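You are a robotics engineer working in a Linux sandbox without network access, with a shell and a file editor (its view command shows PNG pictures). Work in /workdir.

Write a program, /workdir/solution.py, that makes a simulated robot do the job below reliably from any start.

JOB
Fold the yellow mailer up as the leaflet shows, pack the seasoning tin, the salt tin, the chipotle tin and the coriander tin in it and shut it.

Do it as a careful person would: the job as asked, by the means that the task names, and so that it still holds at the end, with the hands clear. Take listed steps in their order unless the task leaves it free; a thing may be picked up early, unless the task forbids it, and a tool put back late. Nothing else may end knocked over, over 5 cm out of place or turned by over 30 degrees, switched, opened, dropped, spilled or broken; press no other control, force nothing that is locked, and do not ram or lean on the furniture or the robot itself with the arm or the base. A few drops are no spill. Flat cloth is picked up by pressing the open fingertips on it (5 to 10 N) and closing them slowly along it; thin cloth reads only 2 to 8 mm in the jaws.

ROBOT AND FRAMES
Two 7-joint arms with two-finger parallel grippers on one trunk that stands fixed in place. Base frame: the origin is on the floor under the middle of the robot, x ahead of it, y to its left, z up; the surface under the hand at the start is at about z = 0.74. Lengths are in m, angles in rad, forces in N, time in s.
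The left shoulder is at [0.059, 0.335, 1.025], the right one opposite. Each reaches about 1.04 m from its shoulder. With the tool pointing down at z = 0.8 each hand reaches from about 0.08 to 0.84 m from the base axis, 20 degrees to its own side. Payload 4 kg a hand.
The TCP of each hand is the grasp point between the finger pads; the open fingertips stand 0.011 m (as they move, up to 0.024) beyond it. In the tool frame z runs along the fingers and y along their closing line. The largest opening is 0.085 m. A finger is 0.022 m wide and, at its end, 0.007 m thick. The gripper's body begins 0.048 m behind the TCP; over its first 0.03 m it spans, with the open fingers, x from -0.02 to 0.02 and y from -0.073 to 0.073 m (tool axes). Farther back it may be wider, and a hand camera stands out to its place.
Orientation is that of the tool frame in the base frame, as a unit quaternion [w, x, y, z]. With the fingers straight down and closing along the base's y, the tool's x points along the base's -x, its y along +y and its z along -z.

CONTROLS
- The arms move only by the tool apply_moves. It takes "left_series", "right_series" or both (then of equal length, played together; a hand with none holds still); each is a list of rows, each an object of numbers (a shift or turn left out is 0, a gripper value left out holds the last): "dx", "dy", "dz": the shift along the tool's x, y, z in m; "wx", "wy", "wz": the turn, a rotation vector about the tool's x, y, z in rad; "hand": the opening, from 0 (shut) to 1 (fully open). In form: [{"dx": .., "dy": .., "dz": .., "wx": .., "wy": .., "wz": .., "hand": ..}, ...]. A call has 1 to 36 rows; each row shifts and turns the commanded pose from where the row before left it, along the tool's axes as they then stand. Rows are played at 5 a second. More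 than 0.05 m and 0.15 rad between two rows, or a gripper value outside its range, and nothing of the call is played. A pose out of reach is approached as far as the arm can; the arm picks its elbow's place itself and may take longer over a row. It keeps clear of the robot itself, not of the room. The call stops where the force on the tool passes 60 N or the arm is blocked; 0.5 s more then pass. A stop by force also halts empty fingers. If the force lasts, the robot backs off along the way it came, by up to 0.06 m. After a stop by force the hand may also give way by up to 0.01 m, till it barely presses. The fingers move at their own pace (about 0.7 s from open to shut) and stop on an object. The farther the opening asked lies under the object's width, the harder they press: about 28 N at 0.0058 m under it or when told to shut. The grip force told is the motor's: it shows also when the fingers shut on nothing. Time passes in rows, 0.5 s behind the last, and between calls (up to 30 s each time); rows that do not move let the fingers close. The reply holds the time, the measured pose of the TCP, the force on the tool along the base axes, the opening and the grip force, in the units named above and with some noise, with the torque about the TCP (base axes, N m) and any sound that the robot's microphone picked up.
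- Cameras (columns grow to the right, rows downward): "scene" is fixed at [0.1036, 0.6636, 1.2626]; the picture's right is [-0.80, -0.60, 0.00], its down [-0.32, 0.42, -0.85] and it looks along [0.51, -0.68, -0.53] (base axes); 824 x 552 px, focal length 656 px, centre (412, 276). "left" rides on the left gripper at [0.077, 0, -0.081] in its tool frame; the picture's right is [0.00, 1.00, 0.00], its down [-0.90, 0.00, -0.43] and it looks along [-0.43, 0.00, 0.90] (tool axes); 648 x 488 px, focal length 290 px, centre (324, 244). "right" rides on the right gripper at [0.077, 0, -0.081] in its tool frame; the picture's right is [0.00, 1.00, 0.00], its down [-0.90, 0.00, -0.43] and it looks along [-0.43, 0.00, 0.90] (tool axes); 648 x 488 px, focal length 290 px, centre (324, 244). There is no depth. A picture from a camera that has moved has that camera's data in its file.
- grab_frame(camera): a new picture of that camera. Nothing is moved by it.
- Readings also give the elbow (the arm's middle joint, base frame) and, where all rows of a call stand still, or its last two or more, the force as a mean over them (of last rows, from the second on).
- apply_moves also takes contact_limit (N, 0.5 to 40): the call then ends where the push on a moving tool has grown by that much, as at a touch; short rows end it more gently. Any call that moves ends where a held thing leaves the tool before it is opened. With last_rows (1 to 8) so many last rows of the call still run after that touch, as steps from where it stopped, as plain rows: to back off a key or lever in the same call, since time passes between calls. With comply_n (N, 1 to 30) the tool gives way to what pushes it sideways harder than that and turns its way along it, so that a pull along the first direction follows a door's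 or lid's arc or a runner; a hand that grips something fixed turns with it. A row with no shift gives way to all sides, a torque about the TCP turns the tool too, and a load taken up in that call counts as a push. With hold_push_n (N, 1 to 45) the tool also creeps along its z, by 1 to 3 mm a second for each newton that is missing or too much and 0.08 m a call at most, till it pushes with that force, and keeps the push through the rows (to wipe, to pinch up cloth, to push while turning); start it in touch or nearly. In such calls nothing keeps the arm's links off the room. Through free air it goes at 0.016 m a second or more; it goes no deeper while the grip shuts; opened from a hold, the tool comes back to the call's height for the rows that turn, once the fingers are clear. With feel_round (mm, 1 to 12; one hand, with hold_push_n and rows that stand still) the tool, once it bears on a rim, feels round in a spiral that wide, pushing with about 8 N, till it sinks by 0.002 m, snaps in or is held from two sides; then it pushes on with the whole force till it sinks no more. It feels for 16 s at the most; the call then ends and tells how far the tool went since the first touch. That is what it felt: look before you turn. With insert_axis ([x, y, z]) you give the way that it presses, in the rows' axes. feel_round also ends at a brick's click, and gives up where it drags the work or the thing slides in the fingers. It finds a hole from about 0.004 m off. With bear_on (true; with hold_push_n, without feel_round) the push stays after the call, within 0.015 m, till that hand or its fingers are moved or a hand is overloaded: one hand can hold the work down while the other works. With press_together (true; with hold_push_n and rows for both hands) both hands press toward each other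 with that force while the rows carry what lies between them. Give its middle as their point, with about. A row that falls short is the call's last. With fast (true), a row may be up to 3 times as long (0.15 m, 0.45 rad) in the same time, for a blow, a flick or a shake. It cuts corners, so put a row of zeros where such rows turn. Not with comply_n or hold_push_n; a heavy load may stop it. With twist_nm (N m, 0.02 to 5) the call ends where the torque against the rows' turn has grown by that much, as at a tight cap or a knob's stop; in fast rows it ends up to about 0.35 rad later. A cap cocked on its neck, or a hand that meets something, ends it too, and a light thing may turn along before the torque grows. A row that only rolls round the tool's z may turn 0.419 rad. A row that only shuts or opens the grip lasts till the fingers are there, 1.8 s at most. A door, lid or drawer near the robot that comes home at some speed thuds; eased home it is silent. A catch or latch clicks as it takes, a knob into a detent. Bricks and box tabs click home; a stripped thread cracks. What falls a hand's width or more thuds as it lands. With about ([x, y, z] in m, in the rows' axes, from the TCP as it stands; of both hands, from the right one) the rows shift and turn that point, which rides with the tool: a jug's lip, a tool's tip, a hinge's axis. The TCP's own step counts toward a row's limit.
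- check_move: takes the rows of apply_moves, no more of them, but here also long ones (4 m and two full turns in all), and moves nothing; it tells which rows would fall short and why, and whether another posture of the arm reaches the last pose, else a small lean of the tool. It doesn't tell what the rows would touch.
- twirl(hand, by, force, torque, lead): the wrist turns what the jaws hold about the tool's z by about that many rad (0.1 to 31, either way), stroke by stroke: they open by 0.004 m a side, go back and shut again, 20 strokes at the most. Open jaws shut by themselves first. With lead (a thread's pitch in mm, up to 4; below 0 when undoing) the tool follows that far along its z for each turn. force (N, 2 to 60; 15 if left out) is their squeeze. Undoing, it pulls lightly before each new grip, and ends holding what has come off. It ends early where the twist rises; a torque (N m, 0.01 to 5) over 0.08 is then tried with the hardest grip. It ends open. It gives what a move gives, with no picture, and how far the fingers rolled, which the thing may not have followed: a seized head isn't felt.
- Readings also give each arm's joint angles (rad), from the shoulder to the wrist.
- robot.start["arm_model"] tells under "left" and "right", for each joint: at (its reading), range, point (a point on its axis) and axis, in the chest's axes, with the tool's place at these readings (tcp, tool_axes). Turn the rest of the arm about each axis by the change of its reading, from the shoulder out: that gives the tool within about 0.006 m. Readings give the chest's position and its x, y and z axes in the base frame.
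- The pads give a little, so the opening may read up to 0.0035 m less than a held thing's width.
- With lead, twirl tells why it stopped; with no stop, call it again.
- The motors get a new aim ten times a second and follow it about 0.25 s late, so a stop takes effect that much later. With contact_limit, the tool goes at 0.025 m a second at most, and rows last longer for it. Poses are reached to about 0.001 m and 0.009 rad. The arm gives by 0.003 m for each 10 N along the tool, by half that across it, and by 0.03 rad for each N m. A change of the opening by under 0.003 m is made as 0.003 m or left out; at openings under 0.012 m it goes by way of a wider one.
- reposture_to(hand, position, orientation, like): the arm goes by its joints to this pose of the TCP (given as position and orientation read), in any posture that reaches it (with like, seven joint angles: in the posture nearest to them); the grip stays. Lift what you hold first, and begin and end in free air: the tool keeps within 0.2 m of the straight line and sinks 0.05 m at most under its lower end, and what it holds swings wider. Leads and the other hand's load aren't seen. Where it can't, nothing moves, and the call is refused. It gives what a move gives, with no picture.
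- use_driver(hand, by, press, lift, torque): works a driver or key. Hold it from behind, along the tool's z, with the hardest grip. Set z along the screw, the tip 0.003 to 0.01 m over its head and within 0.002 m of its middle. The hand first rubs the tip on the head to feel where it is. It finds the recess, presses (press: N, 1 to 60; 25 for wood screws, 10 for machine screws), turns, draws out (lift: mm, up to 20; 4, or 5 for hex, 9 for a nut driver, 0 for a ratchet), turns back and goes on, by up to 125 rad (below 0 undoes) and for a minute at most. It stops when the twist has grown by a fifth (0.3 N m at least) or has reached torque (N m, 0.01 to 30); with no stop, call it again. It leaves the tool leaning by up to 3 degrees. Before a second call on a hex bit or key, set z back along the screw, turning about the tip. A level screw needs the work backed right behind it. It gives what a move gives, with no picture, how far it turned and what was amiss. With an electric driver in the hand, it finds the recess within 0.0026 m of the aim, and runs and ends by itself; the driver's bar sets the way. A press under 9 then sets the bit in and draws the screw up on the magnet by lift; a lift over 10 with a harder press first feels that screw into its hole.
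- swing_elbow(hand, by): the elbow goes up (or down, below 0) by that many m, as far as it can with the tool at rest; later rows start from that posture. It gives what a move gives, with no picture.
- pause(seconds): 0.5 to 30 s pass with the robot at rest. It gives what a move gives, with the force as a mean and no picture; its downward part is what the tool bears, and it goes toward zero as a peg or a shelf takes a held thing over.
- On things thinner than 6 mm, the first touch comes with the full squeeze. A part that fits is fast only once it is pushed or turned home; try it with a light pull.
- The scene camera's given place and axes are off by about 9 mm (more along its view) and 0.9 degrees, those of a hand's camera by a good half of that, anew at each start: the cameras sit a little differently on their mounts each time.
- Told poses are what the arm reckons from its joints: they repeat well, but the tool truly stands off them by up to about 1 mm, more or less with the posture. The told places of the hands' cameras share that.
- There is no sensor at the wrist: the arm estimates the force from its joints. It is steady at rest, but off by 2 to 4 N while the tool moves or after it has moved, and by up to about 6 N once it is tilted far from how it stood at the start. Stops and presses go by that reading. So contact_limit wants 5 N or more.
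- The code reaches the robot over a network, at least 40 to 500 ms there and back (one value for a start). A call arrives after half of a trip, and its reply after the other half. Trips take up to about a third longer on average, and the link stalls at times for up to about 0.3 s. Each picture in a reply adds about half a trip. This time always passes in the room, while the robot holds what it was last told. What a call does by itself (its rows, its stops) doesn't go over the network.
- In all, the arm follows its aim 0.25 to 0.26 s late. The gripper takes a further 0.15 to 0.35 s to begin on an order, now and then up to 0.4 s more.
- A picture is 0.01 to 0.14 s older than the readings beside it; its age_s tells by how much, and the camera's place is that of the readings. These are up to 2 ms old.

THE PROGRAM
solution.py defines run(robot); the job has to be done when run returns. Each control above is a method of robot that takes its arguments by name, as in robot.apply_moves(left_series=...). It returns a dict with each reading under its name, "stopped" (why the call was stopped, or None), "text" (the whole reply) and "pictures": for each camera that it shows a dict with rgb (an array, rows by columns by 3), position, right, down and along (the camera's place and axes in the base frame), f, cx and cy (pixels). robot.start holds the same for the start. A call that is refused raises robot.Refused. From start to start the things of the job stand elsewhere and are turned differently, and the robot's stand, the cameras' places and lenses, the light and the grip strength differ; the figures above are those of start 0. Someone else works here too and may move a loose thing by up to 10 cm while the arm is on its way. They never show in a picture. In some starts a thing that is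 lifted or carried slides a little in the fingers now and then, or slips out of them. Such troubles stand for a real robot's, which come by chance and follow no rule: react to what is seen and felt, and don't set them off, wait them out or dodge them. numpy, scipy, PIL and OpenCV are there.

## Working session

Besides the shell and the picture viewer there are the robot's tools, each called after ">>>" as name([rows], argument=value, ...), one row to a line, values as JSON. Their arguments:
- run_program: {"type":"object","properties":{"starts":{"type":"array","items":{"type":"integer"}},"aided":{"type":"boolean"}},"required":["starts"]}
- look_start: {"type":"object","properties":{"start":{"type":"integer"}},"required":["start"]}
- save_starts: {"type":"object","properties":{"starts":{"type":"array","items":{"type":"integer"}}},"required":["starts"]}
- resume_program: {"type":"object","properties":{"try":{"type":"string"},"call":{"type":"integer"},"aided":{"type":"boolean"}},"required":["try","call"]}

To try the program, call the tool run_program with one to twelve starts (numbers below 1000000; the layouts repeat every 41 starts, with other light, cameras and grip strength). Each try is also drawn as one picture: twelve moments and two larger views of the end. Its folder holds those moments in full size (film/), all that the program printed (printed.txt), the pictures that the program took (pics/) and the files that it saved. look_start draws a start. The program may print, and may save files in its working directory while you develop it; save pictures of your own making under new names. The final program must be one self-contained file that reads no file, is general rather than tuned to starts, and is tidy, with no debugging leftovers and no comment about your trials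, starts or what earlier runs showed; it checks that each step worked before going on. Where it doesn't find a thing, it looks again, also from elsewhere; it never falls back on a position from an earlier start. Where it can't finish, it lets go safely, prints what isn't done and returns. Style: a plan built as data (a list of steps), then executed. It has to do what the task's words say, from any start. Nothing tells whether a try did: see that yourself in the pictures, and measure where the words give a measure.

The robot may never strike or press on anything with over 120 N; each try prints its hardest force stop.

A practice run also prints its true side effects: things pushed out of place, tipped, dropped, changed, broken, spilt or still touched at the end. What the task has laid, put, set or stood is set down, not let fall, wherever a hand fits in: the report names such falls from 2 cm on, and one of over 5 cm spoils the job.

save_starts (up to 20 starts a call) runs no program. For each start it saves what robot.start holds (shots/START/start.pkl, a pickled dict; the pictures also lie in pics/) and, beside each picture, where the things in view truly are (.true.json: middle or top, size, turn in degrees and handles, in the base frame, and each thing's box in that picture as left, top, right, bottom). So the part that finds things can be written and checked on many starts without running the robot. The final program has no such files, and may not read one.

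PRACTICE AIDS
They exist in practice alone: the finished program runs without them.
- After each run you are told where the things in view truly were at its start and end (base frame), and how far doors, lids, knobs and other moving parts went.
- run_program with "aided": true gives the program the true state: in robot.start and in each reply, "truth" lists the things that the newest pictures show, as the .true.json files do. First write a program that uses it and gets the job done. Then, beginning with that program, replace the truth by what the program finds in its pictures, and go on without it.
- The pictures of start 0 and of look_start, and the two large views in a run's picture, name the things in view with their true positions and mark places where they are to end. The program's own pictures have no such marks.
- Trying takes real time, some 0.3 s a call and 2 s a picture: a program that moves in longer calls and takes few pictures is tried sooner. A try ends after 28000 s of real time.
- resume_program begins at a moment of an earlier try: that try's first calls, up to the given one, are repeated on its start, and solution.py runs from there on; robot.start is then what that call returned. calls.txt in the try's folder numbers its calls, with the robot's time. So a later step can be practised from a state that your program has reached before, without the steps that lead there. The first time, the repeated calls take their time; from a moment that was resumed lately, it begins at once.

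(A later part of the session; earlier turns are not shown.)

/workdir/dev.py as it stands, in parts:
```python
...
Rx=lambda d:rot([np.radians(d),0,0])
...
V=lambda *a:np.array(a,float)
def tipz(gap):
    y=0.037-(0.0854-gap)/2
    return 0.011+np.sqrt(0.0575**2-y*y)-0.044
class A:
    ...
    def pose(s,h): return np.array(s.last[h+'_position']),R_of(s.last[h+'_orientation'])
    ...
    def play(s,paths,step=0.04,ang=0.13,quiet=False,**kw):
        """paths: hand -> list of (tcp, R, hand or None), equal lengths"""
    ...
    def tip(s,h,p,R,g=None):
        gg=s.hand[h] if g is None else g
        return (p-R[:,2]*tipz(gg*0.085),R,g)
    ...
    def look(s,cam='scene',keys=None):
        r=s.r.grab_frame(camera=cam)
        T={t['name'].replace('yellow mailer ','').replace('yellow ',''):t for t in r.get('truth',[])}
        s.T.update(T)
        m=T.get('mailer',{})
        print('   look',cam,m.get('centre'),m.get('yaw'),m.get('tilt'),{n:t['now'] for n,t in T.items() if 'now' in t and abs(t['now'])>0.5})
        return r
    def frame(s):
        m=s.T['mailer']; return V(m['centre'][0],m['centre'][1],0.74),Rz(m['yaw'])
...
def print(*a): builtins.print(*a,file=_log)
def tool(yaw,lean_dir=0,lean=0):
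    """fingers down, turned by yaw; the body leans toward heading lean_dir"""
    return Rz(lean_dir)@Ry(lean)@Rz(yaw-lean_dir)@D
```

```bash
cd /workdir
cat > solution.py <<'E'
import sys; sys.path.insert(0,'/workdir')
from dev import *
def run(robot):
    a=A(robot)
    a.look('scene')
    o,M=a.frame()
    P=lambda x,y,z:o+M@V(x,y,z)/1000
    RL=M@tool(90,110,42)
    a.play({'right':[a.tip('right',P(40,-130,60),M@tool(0),0)]},quiet=True)
    a.play({'left':[a.tip('left',P(-25,22,80),RL,0)]},quiet=True)
    a.play({'left':[a.tip('left',P(-25,22,-6),RL)]},step=0.01)
    def arc(t,L=55,drop=1,lean=0,z0=-0.5):
        t=np.radians(t); l=np.radians(lean)
        return a.tip('right',P(-25,-51.4-L*np.cos(t)-6.5*np.cos(l),max(z0,1.4+L*np.sin(t)-drop)),M@tool(0,270,lean))
    def push(t,L=45,lean=35):
        t=np.radians(t); l=np.radians(lean)
        c=V(-51.4,1.4)+L*V(-np.cos(t),np.sin(t))+1.4*V(-np.sin(t),-np.cos(t))
        n=V(np.sin(t),np.cos(t)); e=V(np.cos(l),np.sin(l))
        c=c-6.5*e*np.clip(n@e*4,-1,1)
        return a.tip('right',P(-25,c[0],c[1]),M@tool(0,270,lean))
    a.play({'right':[arc(0,66,2)]},step=0.01,quiet=True)
    a.play({'right':[arc(0,47,2)]},step=0.003)
    a.play({'right':[arc(t,47,0) for t in (5,10,15)]},step=0.004)
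    a.look('right')
    a.play({'right':[arc(t,47,0) for t in (20,25,35,45,55,65,70)]},step=0.004)
    a.look('right')
    a.play({'right':[arc(70,65,0),arc(45,70,0),arc(10,70,0,25)]},step=0.02,quiet=True)
    a.look('right')
    for top,back,w in ((120,45,0),(120,45,15),(140,55,0),(155,60,0),(170,70,0),(178,70,0)):
        a.play({'right':[push(t) for t in np.linspace(20 if top==120 else back-10,top,12)]})
        if w: robot.pause(seconds=w)
        a.look('right')
        a.play({'right':[push(t) for t in np.linspace(top,back,8)]},quiet=True)
        a.look('right')
    a.look('scene')
E
```

```text
(no output)
```

>>> run_program(starts=[0], aided=true)

```text
start 0: the program ran to its end; ended at 87 s after 38 calls; force stops 0; side effects: gift is still touched; picture: runs/016_start0/film.png
truly, at the start (base frame, m): yellow mailer middle [0.487, 0.023, 0.741], turned -69.0 degrees; seasoning tin middle [0.431, 0.333, 0.749], turned -157.0 degrees; yellow mailer inside top [0.491, 0.025, 0.743], turned -69.0 degrees; salt tin middle [0.565, 0.308, 0.749], turned 136.0 degrees; chipotle tin middle [0.502, -0.334, 0.749], turned -171.0 degrees; coriander tin middle [0.654, -0.383, 0.749], turned -150.0 degrees; yellow mailer right inner wall middle [0.552, -0.146, 0.741], turned to -0.0 degrees (shut 90.0, open 0.0); yellow mailer right wall top middle [0.54, -0.117, 0.741], turned to -0.0 degrees (shut 90.0, open 0.0); yellow mailer right front ear middle [0.451, -0.105, 0.741], turned to -0.0 degrees (shut 90.0, open 0.0); yellow mailer right outer wall middle [0.529, -0.086, 0.741], turned to -0.0 degrees (shut 90.0, open 0.0); yellow mailer right back ear middle [0.599, -0.049, 0.741], turned to 0.0 degrees (shut 90.0, open 0.0); yellow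 mailer left back ear middle [0.523, 0.152, 0.741], turned to 0.0 degrees (shut 90.0, open 0.0); yellow mailer left wall top middle [0.434, 0.163, 0.741], turned to -0.0 degrees (shut 90.0, open 0.0); yellow mailer left outer wall middle [0.445, 0.133, 0.741], turned to -0.0 degrees (shut 90.0, open 0.0); yellow mailer left inner wall middle [0.423, 0.193, 0.741], turned to -0.0 degrees (shut 90.0, open 0.0); yellow mailer left lid wing middle [0.601, 0.172, 0.741], turned to 0.0 degrees (shut 90.0, open 0.0)
truly, at the end (base frame, m): yellow mailer middle [0.488, 0.022, 0.741], turned -69.0 degrees; seasoning tin middle [0.431, 0.333, 0.749], turned -157.0 degrees; yellow mailer inside top [0.492, 0.024, 0.743], turned -69.0 degrees; salt tin middle [0.565, 0.308, 0.749], turned 136.0 degrees; yellow mailer back wall middle [0.563, 0.051, 0.741], turned to 0.0 degrees (shut 90.0, open 0.0); yellow mailer front wall middle [0.413, -0.006, 0.742], turned to -0.0 degrees (shut 90.0, open 0.0); yellow mailer left back ear middle [0.524, 0.151, 0.741], turned to 0.0 degrees (shut 90.0, open 0.0); yellow mailer left outer wall middle [0.446, 0.132, 0.741], turned to 0.0 degrees (shut 90.0, open 0.0); yellow mailer left front ear middle [0.376, 0.095, 0.742], turned to 0.0 degrees (shut 90.0, open 0.0); yellow mailer left wall top middle [0.435, 0.162, 0.742], turned to -0.0 degrees (shut 90.0, open 0.0); yellow mailer lid middle [0.637, 0.079, 0.742], turned to -0.0 degrees (shut 90.0, open 0.0); yellow mailer left lid wing middle [0.603, 0.171, 0.741], turned to 0.0 degrees (shut 90.0, open 0.0); yellow mailer right front ear middle [0.452, -0.106, 0.742], turned to 0.0 degrees (shut 90.0, open 0.0); yellow mailer right back ear middle [0.6, -0.05, 0.742], turned to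 0.0 degrees (shut 90.0, open 0.0); yellow mailer right outer wall middle [0.53, -0.088, 0.742], turned to 0.0 degrees (shut 90.0, open 0.0); yellow mailer left inner wall middle [0.424, 0.192, 0.742], turned to -0.0 degrees (shut 90.0, open 0.0)
truly, parts that move: yellow mailer right inner wall turns from 90 (shut) to 0 (open) degrees: -0 at the start, -0 to -0 on the way, -0 at the end; yellow mailer right wall top turns from 90 (shut) to 0 (open) degrees: -0 at the start, -0 to -0 on the way, -0 at the end; yellow mailer right front ear turns from 90 (shut) to 0 (open) degrees: -0 at the start, -0 to -0 on the way, 0 at the end; yellow mailer right outer wall turns from 90 (shut) to 0 (open) degrees: -0 at the start, -0 to -0 on the way, 0 at the end; yellow mailer right back ear turns from 90 (shut) to 0 (open) degrees: 0 at the start, 0 to 0 on the way, 0 at the end; yellow mailer left back ear turns from 90 (shut) to 0 (open) degrees: 0 at the start, 0 to 0 on the way, 0 at the end; yellow mailer left wall top turns from 90 (shut) to 0 (open) degrees: -0 at the start, -0 to -0 on the way, -0 at the end; yellow mailer left outer wall turns from 90 (shut) to 0 (open) degrees: -0 at the start, -0 to -0 on the way, 0 at the end
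```

```bash
cd /workdir; ./L
```

```text
/workdir/runs/016_start0
   look scene [0.487, 0.023, 0.741] -69.0 0 {}
t=8.6 l p=[511.3  65.1 767.2] err=[ 0.5  0.2 15.2] F=[-4.7, 3.7, 32.2] gap=0.0 
t=13.7 r p=[378.1   8.9 766.9] err=[-2.   0.2  3.2] F=[-3.5, -1.8, 6.1] gap=0.0 
t=15.8 r p=[381.6   9.5 777.7] err=[-0.   0.2 -0.1] F=[0.3, -0.5, -1.4] gap=0.0 
   look right [0.487, 0.023, 0.741] -69.0 0 {}
t=21.0 r p=[409.2  19.8 810.3] err=[ 0.2 -0.   0.5] F=[-1.3, 0.1, -0.4] gap=0.0 
   look right [0.487, 0.023, 0.741] -69.0 0 {}
   look right [0.487, 0.023, 0.741] -69.0 0 {}
t=29.9 r p=[433.2  27.9 797.8] err=[ 1.2 -0.8  0.6] F=[-0.1, -0.3, -1.2] gap=0.0 
   look right [0.487, 0.023, 0.741] -69.0 0 {}
   look right [0.487, 0.023, 0.741] -69.0 0 {}
t=37.2 r p=[432.7  28.1 797.6] err=[ 0.7 -0.6  0.4] F=[0.4, -2.1, -1.8] gap=0.0 
   look right [0.488, 0.023, 0.741] -69.0 0 {}
   look right [0.488, 0.023, 0.741] -69.0 0 {}
t=60.7 r p=[447.4  33.3 789.7] err=[ 0.7 -1.  -0.2] F=[1.1, -1.4, -1.1] gap=0.0 
   look right [0.488, 0.023, 0.741] -69.0 0 {}
   look right [0.488, 0.023, 0.741] -69.0 0 {}
t=68.0 r p=[458.6  38.  784. ] err=[ 0.5 -0.7 -0.1] F=[0.8, -0.9, -0.2] gap=0.0 
   look right [0.488, 0.022, 0.741] -69.0 0 {}
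   look right [0.488, 0.022, 0.741] -69.0 0 {}
t=75.2 r p=[464.3  40.6 774.3] err=[ 1.1 -0.   0.1] F=[0.4, 0.0, 0.1] gap=0.0 
   look right [0.488, 0.022, 0.741] -69.0 0 {}
   look right [0.488, 0.022, 0.741] -69.0 0 {}
t=82.5 r p=[464.8  41.  767.4] err=[ 0.8  0.1 -0.5] F=[0.2, -1.4, -0.5] gap=0.0 
   look right [0.488, 0.022, 0.741] -69.0 0 {}
   look right [0.488, 0.022, 0.741] -69.0 0 {}
   look scene [0.488, 0.022, 0.741] -69.0 0 {}
```

```bash
cd /workdir; cat > solution.py <<'E'
import sys; sys.path.insert(0,'/workdir')
from dev import *
def run(robot):
    a=A(robot)
    a.look('scene')
    o,M=a.frame()
    P=lambda x,y,z:o+M@V(x,y,z)/1000
    loc=lambda h:(M.T@(a.pose(h)[0]+a.pose(h)[1][:,2]*tipz(a.last[h+'_finger_gap'])-o)*1000).round(1)
    F=lambda h:(M.T@V(*a.last[h+'_force'])).round(1)
    RL=M@tool(90,110,42)
    a.play({'right':[a.tip('right',P(40,-130,60),M@tool(0),0)]},quiet=True)
    a.play({'left':[a.tip('left',P(-25,22,80),RL,0)]},quiet=True)
    a.play({'left':[a.tip('left',P(-25,22,-6),RL)]},step=0.01)
    for name,x,lean,z,g in (('back',-25,0,-0.5,0),('back',-30,0,-0.5,0),('back',-20,0,-0.5,0),('back out4',-25,4,0,0),('back in5',-25,-5,-0.5,0),('back deep',-25,0,-2,0),('pad',-25,4,0,1)):
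        R=M@tool(0,270,lean)
        def at(y,dz=0):
            off=-6.5 if g==0 else 42.5
            return a.tip('right',P(x,y,z+dz+(13 if g==0 else 6.5)*max(0,np.sin(np.radians(lean))))+R@V(0,off,0)/1000*np.sign((M.T@R[:,1])[1]),R,g)
        a.play({'right':[at(-118,25)]},quiet=True)
        a.play({'right':[at(-118)]},step=0.01,quiet=True)
        s=f'{name} {x}: '
        for y in (-110,-107,-104,-101,-98):
            a.play({'right':[at(y)]},step=0.003,quiet=True)
            s+=f'{loc("right")[1:]}{F("right")[1:]} '
        print(s)
        a.play({'right':[at(-118)]},step=0.01,quiet=True)
        a.play({'right':[at(-118,25)]},quiet=True)
        a.look('right')
E
```

```text
(no output)
```

>>> run_program(starts=[0], aided=true)

```text
start 0: the program ran to its end; ended at 95 s after 74 calls; force stops 0; side effects: gift is still touched; picture: runs/017_start0/film.png
truly, at the start (base frame, m): yellow mailer middle [0.487, 0.023, 0.741], turned -69.0 degrees; seasoning tin middle [0.431, 0.333, 0.749], turned -157.0 degrees; yellow mailer inside top [0.491, 0.025, 0.743], turned -69.0 degrees; salt tin middle [0.565, 0.308, 0.749], turned 136.0 degrees; chipotle tin middle [0.502, -0.334, 0.749], turned -171.0 degrees; coriander tin middle [0.654, -0.383, 0.749], turned -150.0 degrees; yellow mailer right inner wall middle [0.552, -0.146, 0.741], turned to -0.0 degrees (shut 90.0, open 0.0); yellow mailer right wall top middle [0.54, -0.117, 0.741], turned to -0.0 degrees (shut 90.0, open 0.0); yellow mailer right front ear middle [0.451, -0.105, 0.741], turned to -0.0 degrees (shut 90.0, open 0.0); yellow mailer right outer wall middle [0.529, -0.086, 0.741], turned to -0.0 degrees (shut 90.0, open 0.0); yellow mailer right back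 ear middle [0.599, -0.049, 0.741], turned to 0.0 degrees (shut 90.0, open 0.0); yellow mailer left back ear middle [0.523, 0.152, 0.741], turned to 0.0 degrees (shut 90.0, open 0.0); yellow mailer left wall top middle [0.434, 0.163, 0.741], turned to -0.0 degrees (shut 90.0, open 0.0); yellow mailer left outer wall middle [0.445, 0.133, 0.741], turned to -0.0 degrees (shut 90.0, open 0.0); yellow mailer left inner wall middle [0.423, 0.193, 0.741], turned to -0.0 degrees (shut 90.0, open 0.0); yellow mailer left lid wing middle [0.601, 0.172, 0.741], turned to 0.0 degrees (shut 90.0, open 0.0)
truly, at the end (base frame, m): yellow mailer middle [0.49, 0.023, 0.741], turned -70.0 degrees; seasoning tin middle [0.431, 0.333, 0.749], turned -157.0 degrees; yellow mailer inside top [0.494, 0.024, 0.743], turned -70.0 degrees; salt tin middle [0.565, 0.308, 0.749], turned 136.0 degrees; yellow mailer front wall middle [0.415, -0.005, 0.742], turned to 0.0 degrees (shut 90.0, open 0.0); yellow mailer back wall middle [0.566, 0.051, 0.742], turned to 0.0 degrees (shut 90.0, open 0.0); yellow mailer left front ear middle [0.378, 0.096, 0.742], turned to 0.0 degrees (shut 90.0, open 0.0); yellow mailer left back ear middle [0.527, 0.151, 0.742], turned to 0.1 degrees (shut 90.0, open 0.0); yellow mailer left outer wall middle [0.449, 0.133, 0.742], turned to 0.0 degrees (shut 90.0, open 0.0); yellow mailer left wall top middle [0.438, 0.163, 0.742], turned to -0.0 degrees (shut 90.0, open 0.0); yellow mailer lid middle [0.639, 0.078, 0.742], turned to -0.0 degrees (shut 90.0, open 0.0); yellow mailer right front ear middle [0.454, -0.106, 0.742], turned to 0.0 degrees (shut 90.0, open 0.0); yellow mailer left lid wing middle [0.605, 0.17, 0.742], turned to 0.0 degrees (shut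 90.0, open 0.0); yellow mailer right back ear middle [0.602, -0.05, 0.742], turned to 0.0 degrees (shut 90.0, open 0.0); yellow mailer right outer wall middle [0.531, -0.088, 0.742], turned to 0.0 degrees (shut 90.0, open 0.0); yellow mailer left inner wall middle [0.427, 0.192, 0.742], turned to -0.0 degrees (shut 90.0, open 0.0)
truly, parts that move: yellow mailer right inner wall turns from 90 (shut) to 0 (open) degrees: -0 at the start, -0 to -0 on the way, -0 at the end; yellow mailer right wall top turns from 90 (shut) to 0 (open) degrees: -0 at the start, -0 to -0 on the way, -0 at the end; yellow mailer right front ear turns from 90 (shut) to 0 (open) degrees: -0 at the start, -0 to -0 on the way, 0 at the end; yellow mailer right outer wall turns from 90 (shut) to 0 (open) degrees: -0 at the start, -0 to -0 on the way, 0 at the end; yellow mailer right back ear turns from 90 (shut) to 0 (open) degrees: 0 at the start, 0 to 0 on the way, 0 at the end; yellow mailer left back ear turns from 90 (shut) to 0 (open) degrees: 0 at the start, 0 to 0.1 on the way, 0.1 at the end; yellow mailer left wall top turns from 90 (shut) to 0 (open) degrees: -0 at the start, -0 to -0 on the way, -0 at the end; yellow mailer left outer wall turns from 90 (shut) to 0 (open) degrees: -0 at the start, -0 to -0 on the way, 0 at the end
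```

```bash
cd /workdir; ./L
```

```text
/workdir/runs/017_start0
   look scene [0.487, 0.023, 0.741] -69.0 0 {}
t=8.6 l p=[511.3  65.1 767.2] err=[ 0.5  0.2 15.2] F=[-4.7, 3.7, 32.2] gap=0.0 
back -25: [-116.    -0.2][-0.3 -0.2] [-113.8    1.3][-2.4  3.3] [-110.6    2.6][-3.2  4.4] [-108.     2.5][-4.   5.8] [-104.8    2.6][-3.2  5.5] 
   look right [0.487, 0.023, 0.741] -69.0 0 {}
back -30: [-116.2   -0.4][-2.  3.] [-114.7   -0.2][-4.4  3.2] [-114.3   -0.2][-9.2  4.5] [-113.6   -0.2][-12.    5.9] [-111.3   -0.3][-13.2   6.6] 
   look right [0.49, 0.023, 0.741] -69.0 0 {}
back -20: [-117.    -0.4][-1.   2.8] [-113.9   -0.3][-1.1  3. ] [-112.4   -0.3][-4.4  3.6] [-112.    -0.5][-8.2  5.2] [-111.4   -0.2][-12.5   6.8] 
   look right [0.49, 0.023, 0.741] -69.0 0 {}
back out4 -25: [-115.5    0.4][ 0.1 -1. ] [-112.8    0.5][-0.  -1.1] [-1.117e+02  1.000e-01][-3.2  0.7] [-105.6    2.5][-0.8  3.8] [-104.4    2.3][-2.8  4.2] 
   look right [0.49, 0.023, 0.741] -69.0 0 {}
back in5 -25: [-116.2   -0.2][-0.6  2.4] [-112.7    0.2][-0.4  0.3] [-112.3   -0. ][-4.2  1.1] [-112.1   -0. ][-7.3  2.7] [-1.116e+02  1.000e-01][-11.    4.3] 
   look right [0.49, 0.023, 0.741] -70.0 0 {}
back deep -25: [-117.2   -0.4][-3.1  6.3] [-114.2   -0.4][-3.   5.7] [-112.3   -0.3][-4.2  6.5] [-111.9   -0.3][-8.   7.5] [-111.2   -0.3][-12.3   8.8] 
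   look right [0.49, 0.023, 0.741] -70.0 0 {}
pad -25: [-66.6   3.9][0.4 0.2] [-63.7   3.2][0.1 0.5] [-63.5   3. ][-3.5  1. ] [-63.3   2.7][-8.3  3.2] [-63.1   2.6][-10.7   3. ] 
   look right [0.49, 0.023, 0.741] -70.0 0 {}
```

```bash
cd /workdir
cat > solution.py <<'E'
import sys; sys.path.insert(0,'/workdir')
from dev import *
def run(robot):
    a=A(robot)
    a.look('scene')
    o,M=a.frame()
    P=lambda x,y,z:o+M@V(x,y,z)/1000
    RL=M@tool(90,110,42)
    a.play({'right':[a.tip('right',P(-30,-110,60),M@tool(0),0.6)]},quiet=True)
    a.play({'left':[a.tip('left',P(-30,22,80),RL,0)]},quiet=True)
    a.play({'left':[a.tip('left',P(-30,22,-4),RL)]},step=0.01)
    def arc(t,L=55,lean=5,dz=0):
        t=np.radians(t); R=M@tool(0,270,lean)
        return a.tip('right',P(-30,-51.4-L*np.cos(t),dz+L*np.sin(t))+M@Rx(lean)@V(0,25.5,0)/1000,R)
    def push(t,L=45,lean=35):
        t=np.radians(t); l=np.radians(lean)
        c=V(-51.4,1.4)+L*V(-np.cos(t),np.sin(t))+1.4*V(-np.sin(t),-np.cos(t))
        n=V(np.sin(t),np.cos(t)); e=V(np.cos(l),np.sin(l))
        c=c-6.5*e*np.clip(n@e*4,-1,1)
        return a.tip('right',P(-30,c[0],c[1]),M@tool(0,270,lean),0)
    a.play({'right':[arc(0,66)]},step=0.01,quiet=True)
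    a.play({'right':[arc(0,51)]},step=0.003)
    a.play({'right':[arc(t,51) for t in (5,10,15)]},step=0.004)
    a.look('right')
    a.play({'right':[arc(t,51) for t in (20,25,35,45,55,65)]},step=0.004)
    a.look('right')
    a.play({'right':[arc(65,70),arc(40,90)]},step=0.02,quiet=True)
    a.play({'right':[push(40,90),push(8,80)]},step=0.02,quiet=True)
    a.look('right')
    for top,back,w in ((120,45,0),(120,45,15),(140,55,0),(155,60,0),(170,70,0),(178,70,0)):
        a.play({'right':[push(t) for t in np.linspace(12 if top==120 and not w else back-10,top,12)]})
        if w: robot.pause(seconds=w)
        a.look('right')
        a.play({'right':[push(t) for t in np.linspace(top,back,8)]},quiet=True)
        a.look('right')
    a.look('scene')
E
```

```text
(no output)
```

>>> run_program(starts=[0], aided=true)

```text
start 0: the program ran to its end; ended at 86 s after 39 calls; force stops 0; side effects: gift is still touched; picture: runs/018_start0/film.png
truly, at the start (base frame, m): yellow mailer middle [0.487, 0.023, 0.741], turned -69.0 degrees; seasoning tin middle [0.431, 0.333, 0.749], turned -157.0 degrees; yellow mailer inside top [0.491, 0.025, 0.743], turned -69.0 degrees; salt tin middle [0.565, 0.308, 0.749], turned 136.0 degrees; chipotle tin middle [0.502, -0.334, 0.749], turned -171.0 degrees; coriander tin middle [0.654, -0.383, 0.749], turned -150.0 degrees; yellow mailer right inner wall middle [0.552, -0.146, 0.741], turned to -0.0 degrees (shut 90.0, open 0.0); yellow mailer right wall top middle [0.54, -0.117, 0.741], turned to -0.0 degrees (shut 90.0, open 0.0); yellow mailer right front ear middle [0.451, -0.105, 0.741], turned to -0.0 degrees (shut 90.0, open 0.0); yellow mailer right outer wall middle [0.529, -0.086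, 0.741], turned to -0.0 degrees (shut 90.0, open 0.0); yellow mailer right back ear middle [0.599, -0.049, 0.741], turned to 0.0 degrees (shut 90.0, open 0.0); yellow mailer left back ear middle [0.523, 0.152, 0.741], turned to 0.0 degrees (shut 90.0, open 0.0); yellow mailer left wall top middle [0.434, 0.163, 0.741], turned to -0.0 degrees (shut 90.0, open 0.0); yellow mailer left outer wall middle [0.445, 0.133, 0.741], turned to -0.0 degrees (shut 90.0, open 0.0); yellow mailer left inner wall middle [0.423, 0.193, 0.741], turned to -0.0 degrees (shut 90.0, open 0.0); yellow mailer left lid wing middle [0.601, 0.172, 0.741], turned to 0.0 degrees (shut 90.0, open 0.0)
truly, at the end (base frame, m): yellow mailer middle [0.489, 0.023, 0.741], turned -69.0 degrees; seasoning tin middle [0.431, 0.333, 0.749], turned -157.0 degrees; yellow mailer inside top [0.493, 0.024, 0.743], turned -69.0 degrees; salt tin middle [0.565, 0.308, 0.749], turned 136.0 degrees; yellow mailer back wall middle [0.564, 0.051, 0.742], turned to 0.0 degrees (shut 90.0, open 0.0); yellow mailer front wall middle [0.414, -0.006, 0.742], turned to 0.1 degrees (shut 90.0, open 0.0); yellow mailer left back ear middle [0.525, 0.151, 0.742], turned to 0.0 degrees (shut 90.0, open 0.0); yellow mailer left outer wall middle [0.448, 0.133, 0.742], turned to 0.0 degrees (shut 90.0, open 0.0); yellow mailer left front ear middle [0.377, 0.095, 0.742], turned to 0.0 degrees (shut 90.0, open 0.0); yellow mailer left wall top middle [0.436, 0.163, 0.742], turned to -0.0 degrees (shut 90.0, open 0.0); yellow mailer lid middle [0.638, 0.079, 0.742], turned to -0.0 degrees (shut 90.0, open 0.0); yellow mailer left lid wing middle [0.604, 0.171, 0.742], turned to 0.0 degrees (shut 90.0, open 0.0); yellow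 mailer right front ear middle [0.453, -0.106, 0.742], turned to -0.0 degrees (shut 90.0, open 0.0); yellow mailer right back ear middle [0.601, -0.05, 0.742], turned to 0.0 degrees (shut 90.0, open 0.0); yellow mailer left inner wall middle [0.425, 0.192, 0.742], turned to -0.0 degrees (shut 90.0, open 0.0); yellow mailer right outer wall middle [0.53, -0.087, 0.742], turned to 0.0 degrees (shut 90.0, open 0.0)
truly, parts that move: yellow mailer right inner wall turns from 90 (shut) to 0 (open) degrees: -0 at the start, -0 to -0 on the way, -0 at the end; yellow mailer right wall top turns from 90 (shut) to 0 (open) degrees: -0 at the start, -0 to -0 on the way, -0 at the end; yellow mailer right front ear turns from 90 (shut) to 0 (open) degrees: -0 at the start, -0 to -0 on the way, -0 at the end; yellow mailer right outer wall turns from 90 (shut) to 0 (open) degrees: -0 at the start, -0 to -0 on the way, 0 at the end; yellow mailer right back ear turns from 90 (shut) to 0 (open) degrees: 0 at the start, 0 to 0 on the way, 0 at the end; yellow mailer left back ear turns from 90 (shut) to 0 (open) degrees: 0 at the start, 0 to 0 on the way, 0 at the end; yellow mailer left wall top turns from 90 (shut) to 0 (open) degrees: -0 at the start, -0 to -0 on the way, -0 at the end; yellow mailer left outer wall turns from 90 (shut) to 0 (open) degrees: -0 at the start, -0 to -0 on the way, 0 at the end
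```

```bash
cd /workdir; ./L
```

```text
/workdir/runs/018_start0
   look scene [0.487, 0.023, 0.741] -69.0 0 {}
t=8.6 l p=[509.9  68.9 767.2] err=[ 0.9 -0.6 13.2] F=[-3.6, 3.4, 29.2] gap=0.0 
t=12.9 r p=[398.4  20.5 762.7] err=[-4.3 -2.3 -0.4] F=[-6.2, -4.9, 2.8] gap=0.0529 
t=15.0 r p=[399.8  21.2 773.6] err=[-4.5 -2.2 -2.7] F=[-4.8, -3.4, -2.7] gap=0.0524 
   look right [0.488, 0.023, 0.741] -69.0 0 {'front wall': 10.7}
t=19.8 r p=[430.8  33.1 809.7] err=[ 0.7 -0.2  0.4] F=[-1.0, -0.1, -0.7] gap=0.0513 
   look right [0.489, 0.023, 0.741] -69.0 0 {}
   look right [0.489, 0.023, 0.741] -69.0 0 {}
t=29.6 r p=[430.1  33.2 797.4] err=[-0.1 -0.1  0.2] F=[-0.5, -0.6, -1.6] gap=0.0 
   look right [0.489, 0.023, 0.741] -69.0 0 {}
   look right [0.489, 0.023, 0.741] -69.0 0 {}
t=36.8 r p=[430.2  33.2 796.8] err=[ 0.  -0.1 -0.4] F=[0.0, -2.0, -1.5] gap=0.0 
   look right [0.489, 0.023, 0.741] -69.0 0 {}
   look right [0.489, 0.023, 0.741] -69.0 0 {}
t=60.0 r p=[445.   38.6 790.3] err=[ 0.1 -0.4  0.4] F=[-0.2, -1.6, -1.5] gap=0.0 
   look right [0.489, 0.023, 0.741] -69.0 0 {}
   look right [0.489, 0.023, 0.741] -69.0 0 {}
t=67.2 r p=[456.7  43.7 783.8] err=[ 0.4  0.4 -0.3] F=[-0.7, -1.3, -1.7] gap=0.0 
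   look right [0.489, 0.023, 0.741] -69.0 0 {}
   look right [0.489, 0.023, 0.741] -69.0 0 {}
t=74.4 r p=[461.7  45.5 774.3] err=[0.3 0.2 0.1] F=[0.9, -0.8, -0.3] gap=0.0 
   look right [0.489, 0.023, 0.741] -69.0 0 {}
   look right [0.489, 0.023, 0.741] -69.0 0 {}
t=81.6 r p=[461.7  45.1 767.6] err=[-0.5 -0.5 -0.3] F=[0.5, -0.7, -0.9] gap=0.0 
   look right [0.489, 0.023, 0.741] -69.0 0 {}
   look right [0.489, 0.023, 0.741] -69.0 0 {}
   look scene [0.489, 0.023, 0.741] -69.0 0 {}
```

```bash
cd /workdir; sed -i 's/arc(0,51)/arc(0,46)/; s/arc(t,51)/arc(t,46)/g; s/P(-30,22,-4)/P(-30,22,-6)/' solution.py; grep -n "arc(" solution.py
```

```text
12:    def arc(t,L=55,lean=5,dz=0):
21:    a.play({'right':[arc(0,66)]},step=0.01,quiet=True)
22:    a.play({'right':[arc(0,46)]},step=0.003)
23:    a.play({'right':[arc(t,46) for t in (5,10,15)]},step=0.004)
25:    a.play({'right':[arc(t,46) for t in (20,25,35,45,55,65)]},step=0.004)
27:    a.play({'right':[arc(65,70),arc(40,90)]},step=0.02,quiet=True)
```

>>> run_program(starts=[0], aided=true)

```text
start 0: the program ran to its end; ended at 87 s after 39 calls; force stops 0; side effects: gift is still touched; picture: runs/019_start0/film.png
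truly, at the start (base frame, m): yellow mailer middle [0.487, 0.023, 0.741], turned -69.0 degrees; seasoning tin middle [0.431, 0.333, 0.749], turned -157.0 degrees; yellow mailer inside top [0.491, 0.025, 0.743], turned -69.0 degrees; salt tin middle [0.565, 0.308, 0.749], turned 136.0 degrees; chipotle tin middle [0.502, -0.334, 0.749], turned -171.0 degrees; coriander tin middle [0.654, -0.383, 0.749], turned -150.0 degrees; yellow mailer right inner wall middle [0.552, -0.146, 0.741], turned to -0.0 degrees (shut 90.0, open 0.0); yellow mailer right wall top middle [0.54, -0.117, 0.741], turned to -0.0 degrees (shut 90.0, open 0.0); yellow mailer right front ear middle [0.451, -0.105, 0.741], turned to -0.0 degrees (shut 90.0, open 0.0); yellow mailer right outer wall middle [0.529, -0.086, 0.741], turned to -0.0 degrees (shut 90.0, open 0.0); yellow mailer right back ear middle [0.599, -0.049, 0.741], turned to 0.0 degrees (shut 90.0, open 0.0); yellow mailer left back ear middle [0.523, 0.152, 0.741], turned to 0.0 degrees (shut 90.0, open 0.0); yellow mailer left wall top middle [0.434, 0.163, 0.741], turned to -0.0 degrees (shut 90.0, open 0.0); yellow mailer left outer wall middle [0.445, 0.133, 0.741], turned to -0.0 degrees (shut 90.0, open 0.0); yellow mailer left inner wall middle [0.423, 0.193, 0.741], turned to -0.0 degrees (shut 90.0, open 0.0); yellow mailer left lid wing middle [0.601, 0.172, 0.741], turned to 0.0 degrees (shut 90.0, open 0.0)
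truly, at the end (base frame, m): yellow mailer middle [0.489, 0.023, 0.741], turned -69.0 degrees; seasoning tin middle [0.431, 0.333, 0.749], turned -157.0 degrees; yellow mailer inside top [0.493, 0.024, 0.743], turned -69.0 degrees; salt tin middle [0.565, 0.308, 0.749], turned 136.0 degrees; yellow mailer back wall middle [0.564, 0.051, 0.742], turned to 0.0 degrees (shut 90.0, open 0.0); yellow mailer front wall middle [0.414, -0.005, 0.742], turned to -0.0 degrees (shut 90.0, open 0.0); yellow mailer left back ear middle [0.525, 0.151, 0.742], turned to 0.0 degrees (shut 90.0, open 0.0); yellow mailer left outer wall middle [0.448, 0.133, 0.742], turned to 0.0 degrees (shut 90.0, open 0.0); yellow mailer left front ear middle [0.377, 0.095, 0.742], turned to 0.0 degrees (shut 90.0, open 0.0); yellow mailer left wall top middle [0.436, 0.163, 0.742], turned to -0.0 degrees (shut 90.0, open 0.0); yellow mailer lid middle [0.638, 0.079, 0.742], turned to -0.0 degrees (shut 90.0, open 0.0); yellow mailer left lid wing middle [0.604, 0.171, 0.742], turned to 0.0 degrees (shut 90.0, open 0.0); yellow mailer right front ear middle [0.453, -0.106, 0.742], turned to 0.0 degrees (shut 90.0, open 0.0); yellow mailer right back ear middle [0.601, -0.05, 0.742], turned to 0.0 degrees (shut 90.0, open 0.0); yellow mailer left inner wall middle [0.425, 0.192, 0.742], turned to -0.0 degrees (shut 90.0, open 0.0); yellow mailer right outer wall middle [0.53, -0.087, 0.742], turned to 0.0 degrees (shut 90.0, open 0.0)
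truly, parts that move: yellow mailer right inner wall turns from 90 (shut) to 0 (open) degrees: -0 at the start, -0 to -0 on the way, -0 at the end; yellow mailer right wall top turns from 90 (shut) to 0 (open) degrees: -0 at the start, -0 to -0 on the way, -0 at the end; yellow mailer right front ear turns from 90 (shut) to 0 (open) degrees: -0 at the start, -0 to -0 on the way, 0 at the end; yellow mailer right outer wall turns from 90 (shut) to 0 (open) degrees: -0 at the start, -0 to -0 on the way, 0 at the end; yellow mailer right back ear turns from 90 (shut) to 0 (open) degrees: 0 at the start, 0 to 0 on the way, 0 at the end; yellow mailer left back ear turns from 90 (shut) to 0 (open) degrees: 0 at the start, 0 to 0 on the way, 0 at the end; yellow mailer left wall top turns from 90 (shut) to 0 (open) degrees: -0 at the start, -0 to -0 on the way, -0 at the end; yellow mailer left outer wall turns from 90 (shut) to 0 (open) degrees: -0 at the start, -0 to -0 on the way, 0 at the end
```

```bash
cd /workdir; ./L
```

```text
/workdir/runs/019_start0
   look scene [0.487, 0.023, 0.741] -69.0 0 {}
t=8.5 l p=[509.6  69.4 767.2] err=[ 0.6 -0.1 15.2] F=[-4.3, 3.7, 31.3] gap=0.0 
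t=13.2 r p=[406.8  25.5 765.8] err=[-0.5  0.9  2.7] F=[0.2, 0.7, 3.8] gap=0.0515 
t=15.3 r p=[408.   25.2 776.3] err=[-0.8  0.1  1.3] F=[0.3, 0.3, -1.7] gap=0.0513 
   look right [0.488, 0.023, 0.741] -69.0 0 {}
t=20.1 r p=[431.4  33.4 805.5] err=[-0.7 -0.7  0.7] F=[-1.1, -0.2, -1.0] gap=0.0513 
   look right [0.488, 0.023, 0.741] -69.0 0 {}
   look right [0.488, 0.023, 0.741] -69.0 0 {}
t=30.1 r p=[429.7  32.8 797.4] err=[-0.5 -0.5  0.2] F=[-0.4, -0.6, -1.5] gap=0.0 
   look right [0.488, 0.023, 0.741] -69.0 0 {}
   look right [0.488, 0.023, 0.741] -69.0 0 {}
t=37.4 r p=[429.6  33.  797.3] err=[-0.6 -0.3  0.1] F=[0.1, -1.8, -2.1] gap=0.0 
   look right [0.489, 0.023, 0.741] -69.0 0 {}
   look right [0.489, 0.023, 0.741] -69.0 0 {}
t=60.6 r p=[444.   38.5 789.9] err=[-0.9 -0.5 -0. ] F=[0.9, -1.5, -1.0] gap=0.0 
   look right [0.489, 0.023, 0.741] -69.0 0 {}
   look right [0.489, 0.023, 0.741] -69.0 0 {}
t=67.8 r p=[456.   42.7 784.4] err=[-0.3 -0.6  0.3] F=[0.5, -0.7, -0.2] gap=0.0 
   look right [0.489, 0.023, 0.741] -69.0 0 {}
   look right [0.489, 0.023, 0.741] -69.0 0 {}
t=75.0 r p=[461.1  44.9 775.2] err=[-0.3 -0.4  1. ] F=[0.4, -0.2, 0.0] gap=0.0 
   look right [0.489, 0.023, 0.741] -69.0 0 {}
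   look right [0.489, 0.023, 0.741] -69.0 0 {}
t=82.2 r p=[461.5  44.8 768.2] err=[-0.7 -0.8  0.3] F=[0.5, -1.2, -0.5] gap=0.0 
   look right [0.489, 0.023, 0.741] -69.0 0 {}
   look right [0.489, 0.023, 0.741] -69.0 0 {}
   look scene [0.489, 0.023, 0.741] -69.0 0 {}
```

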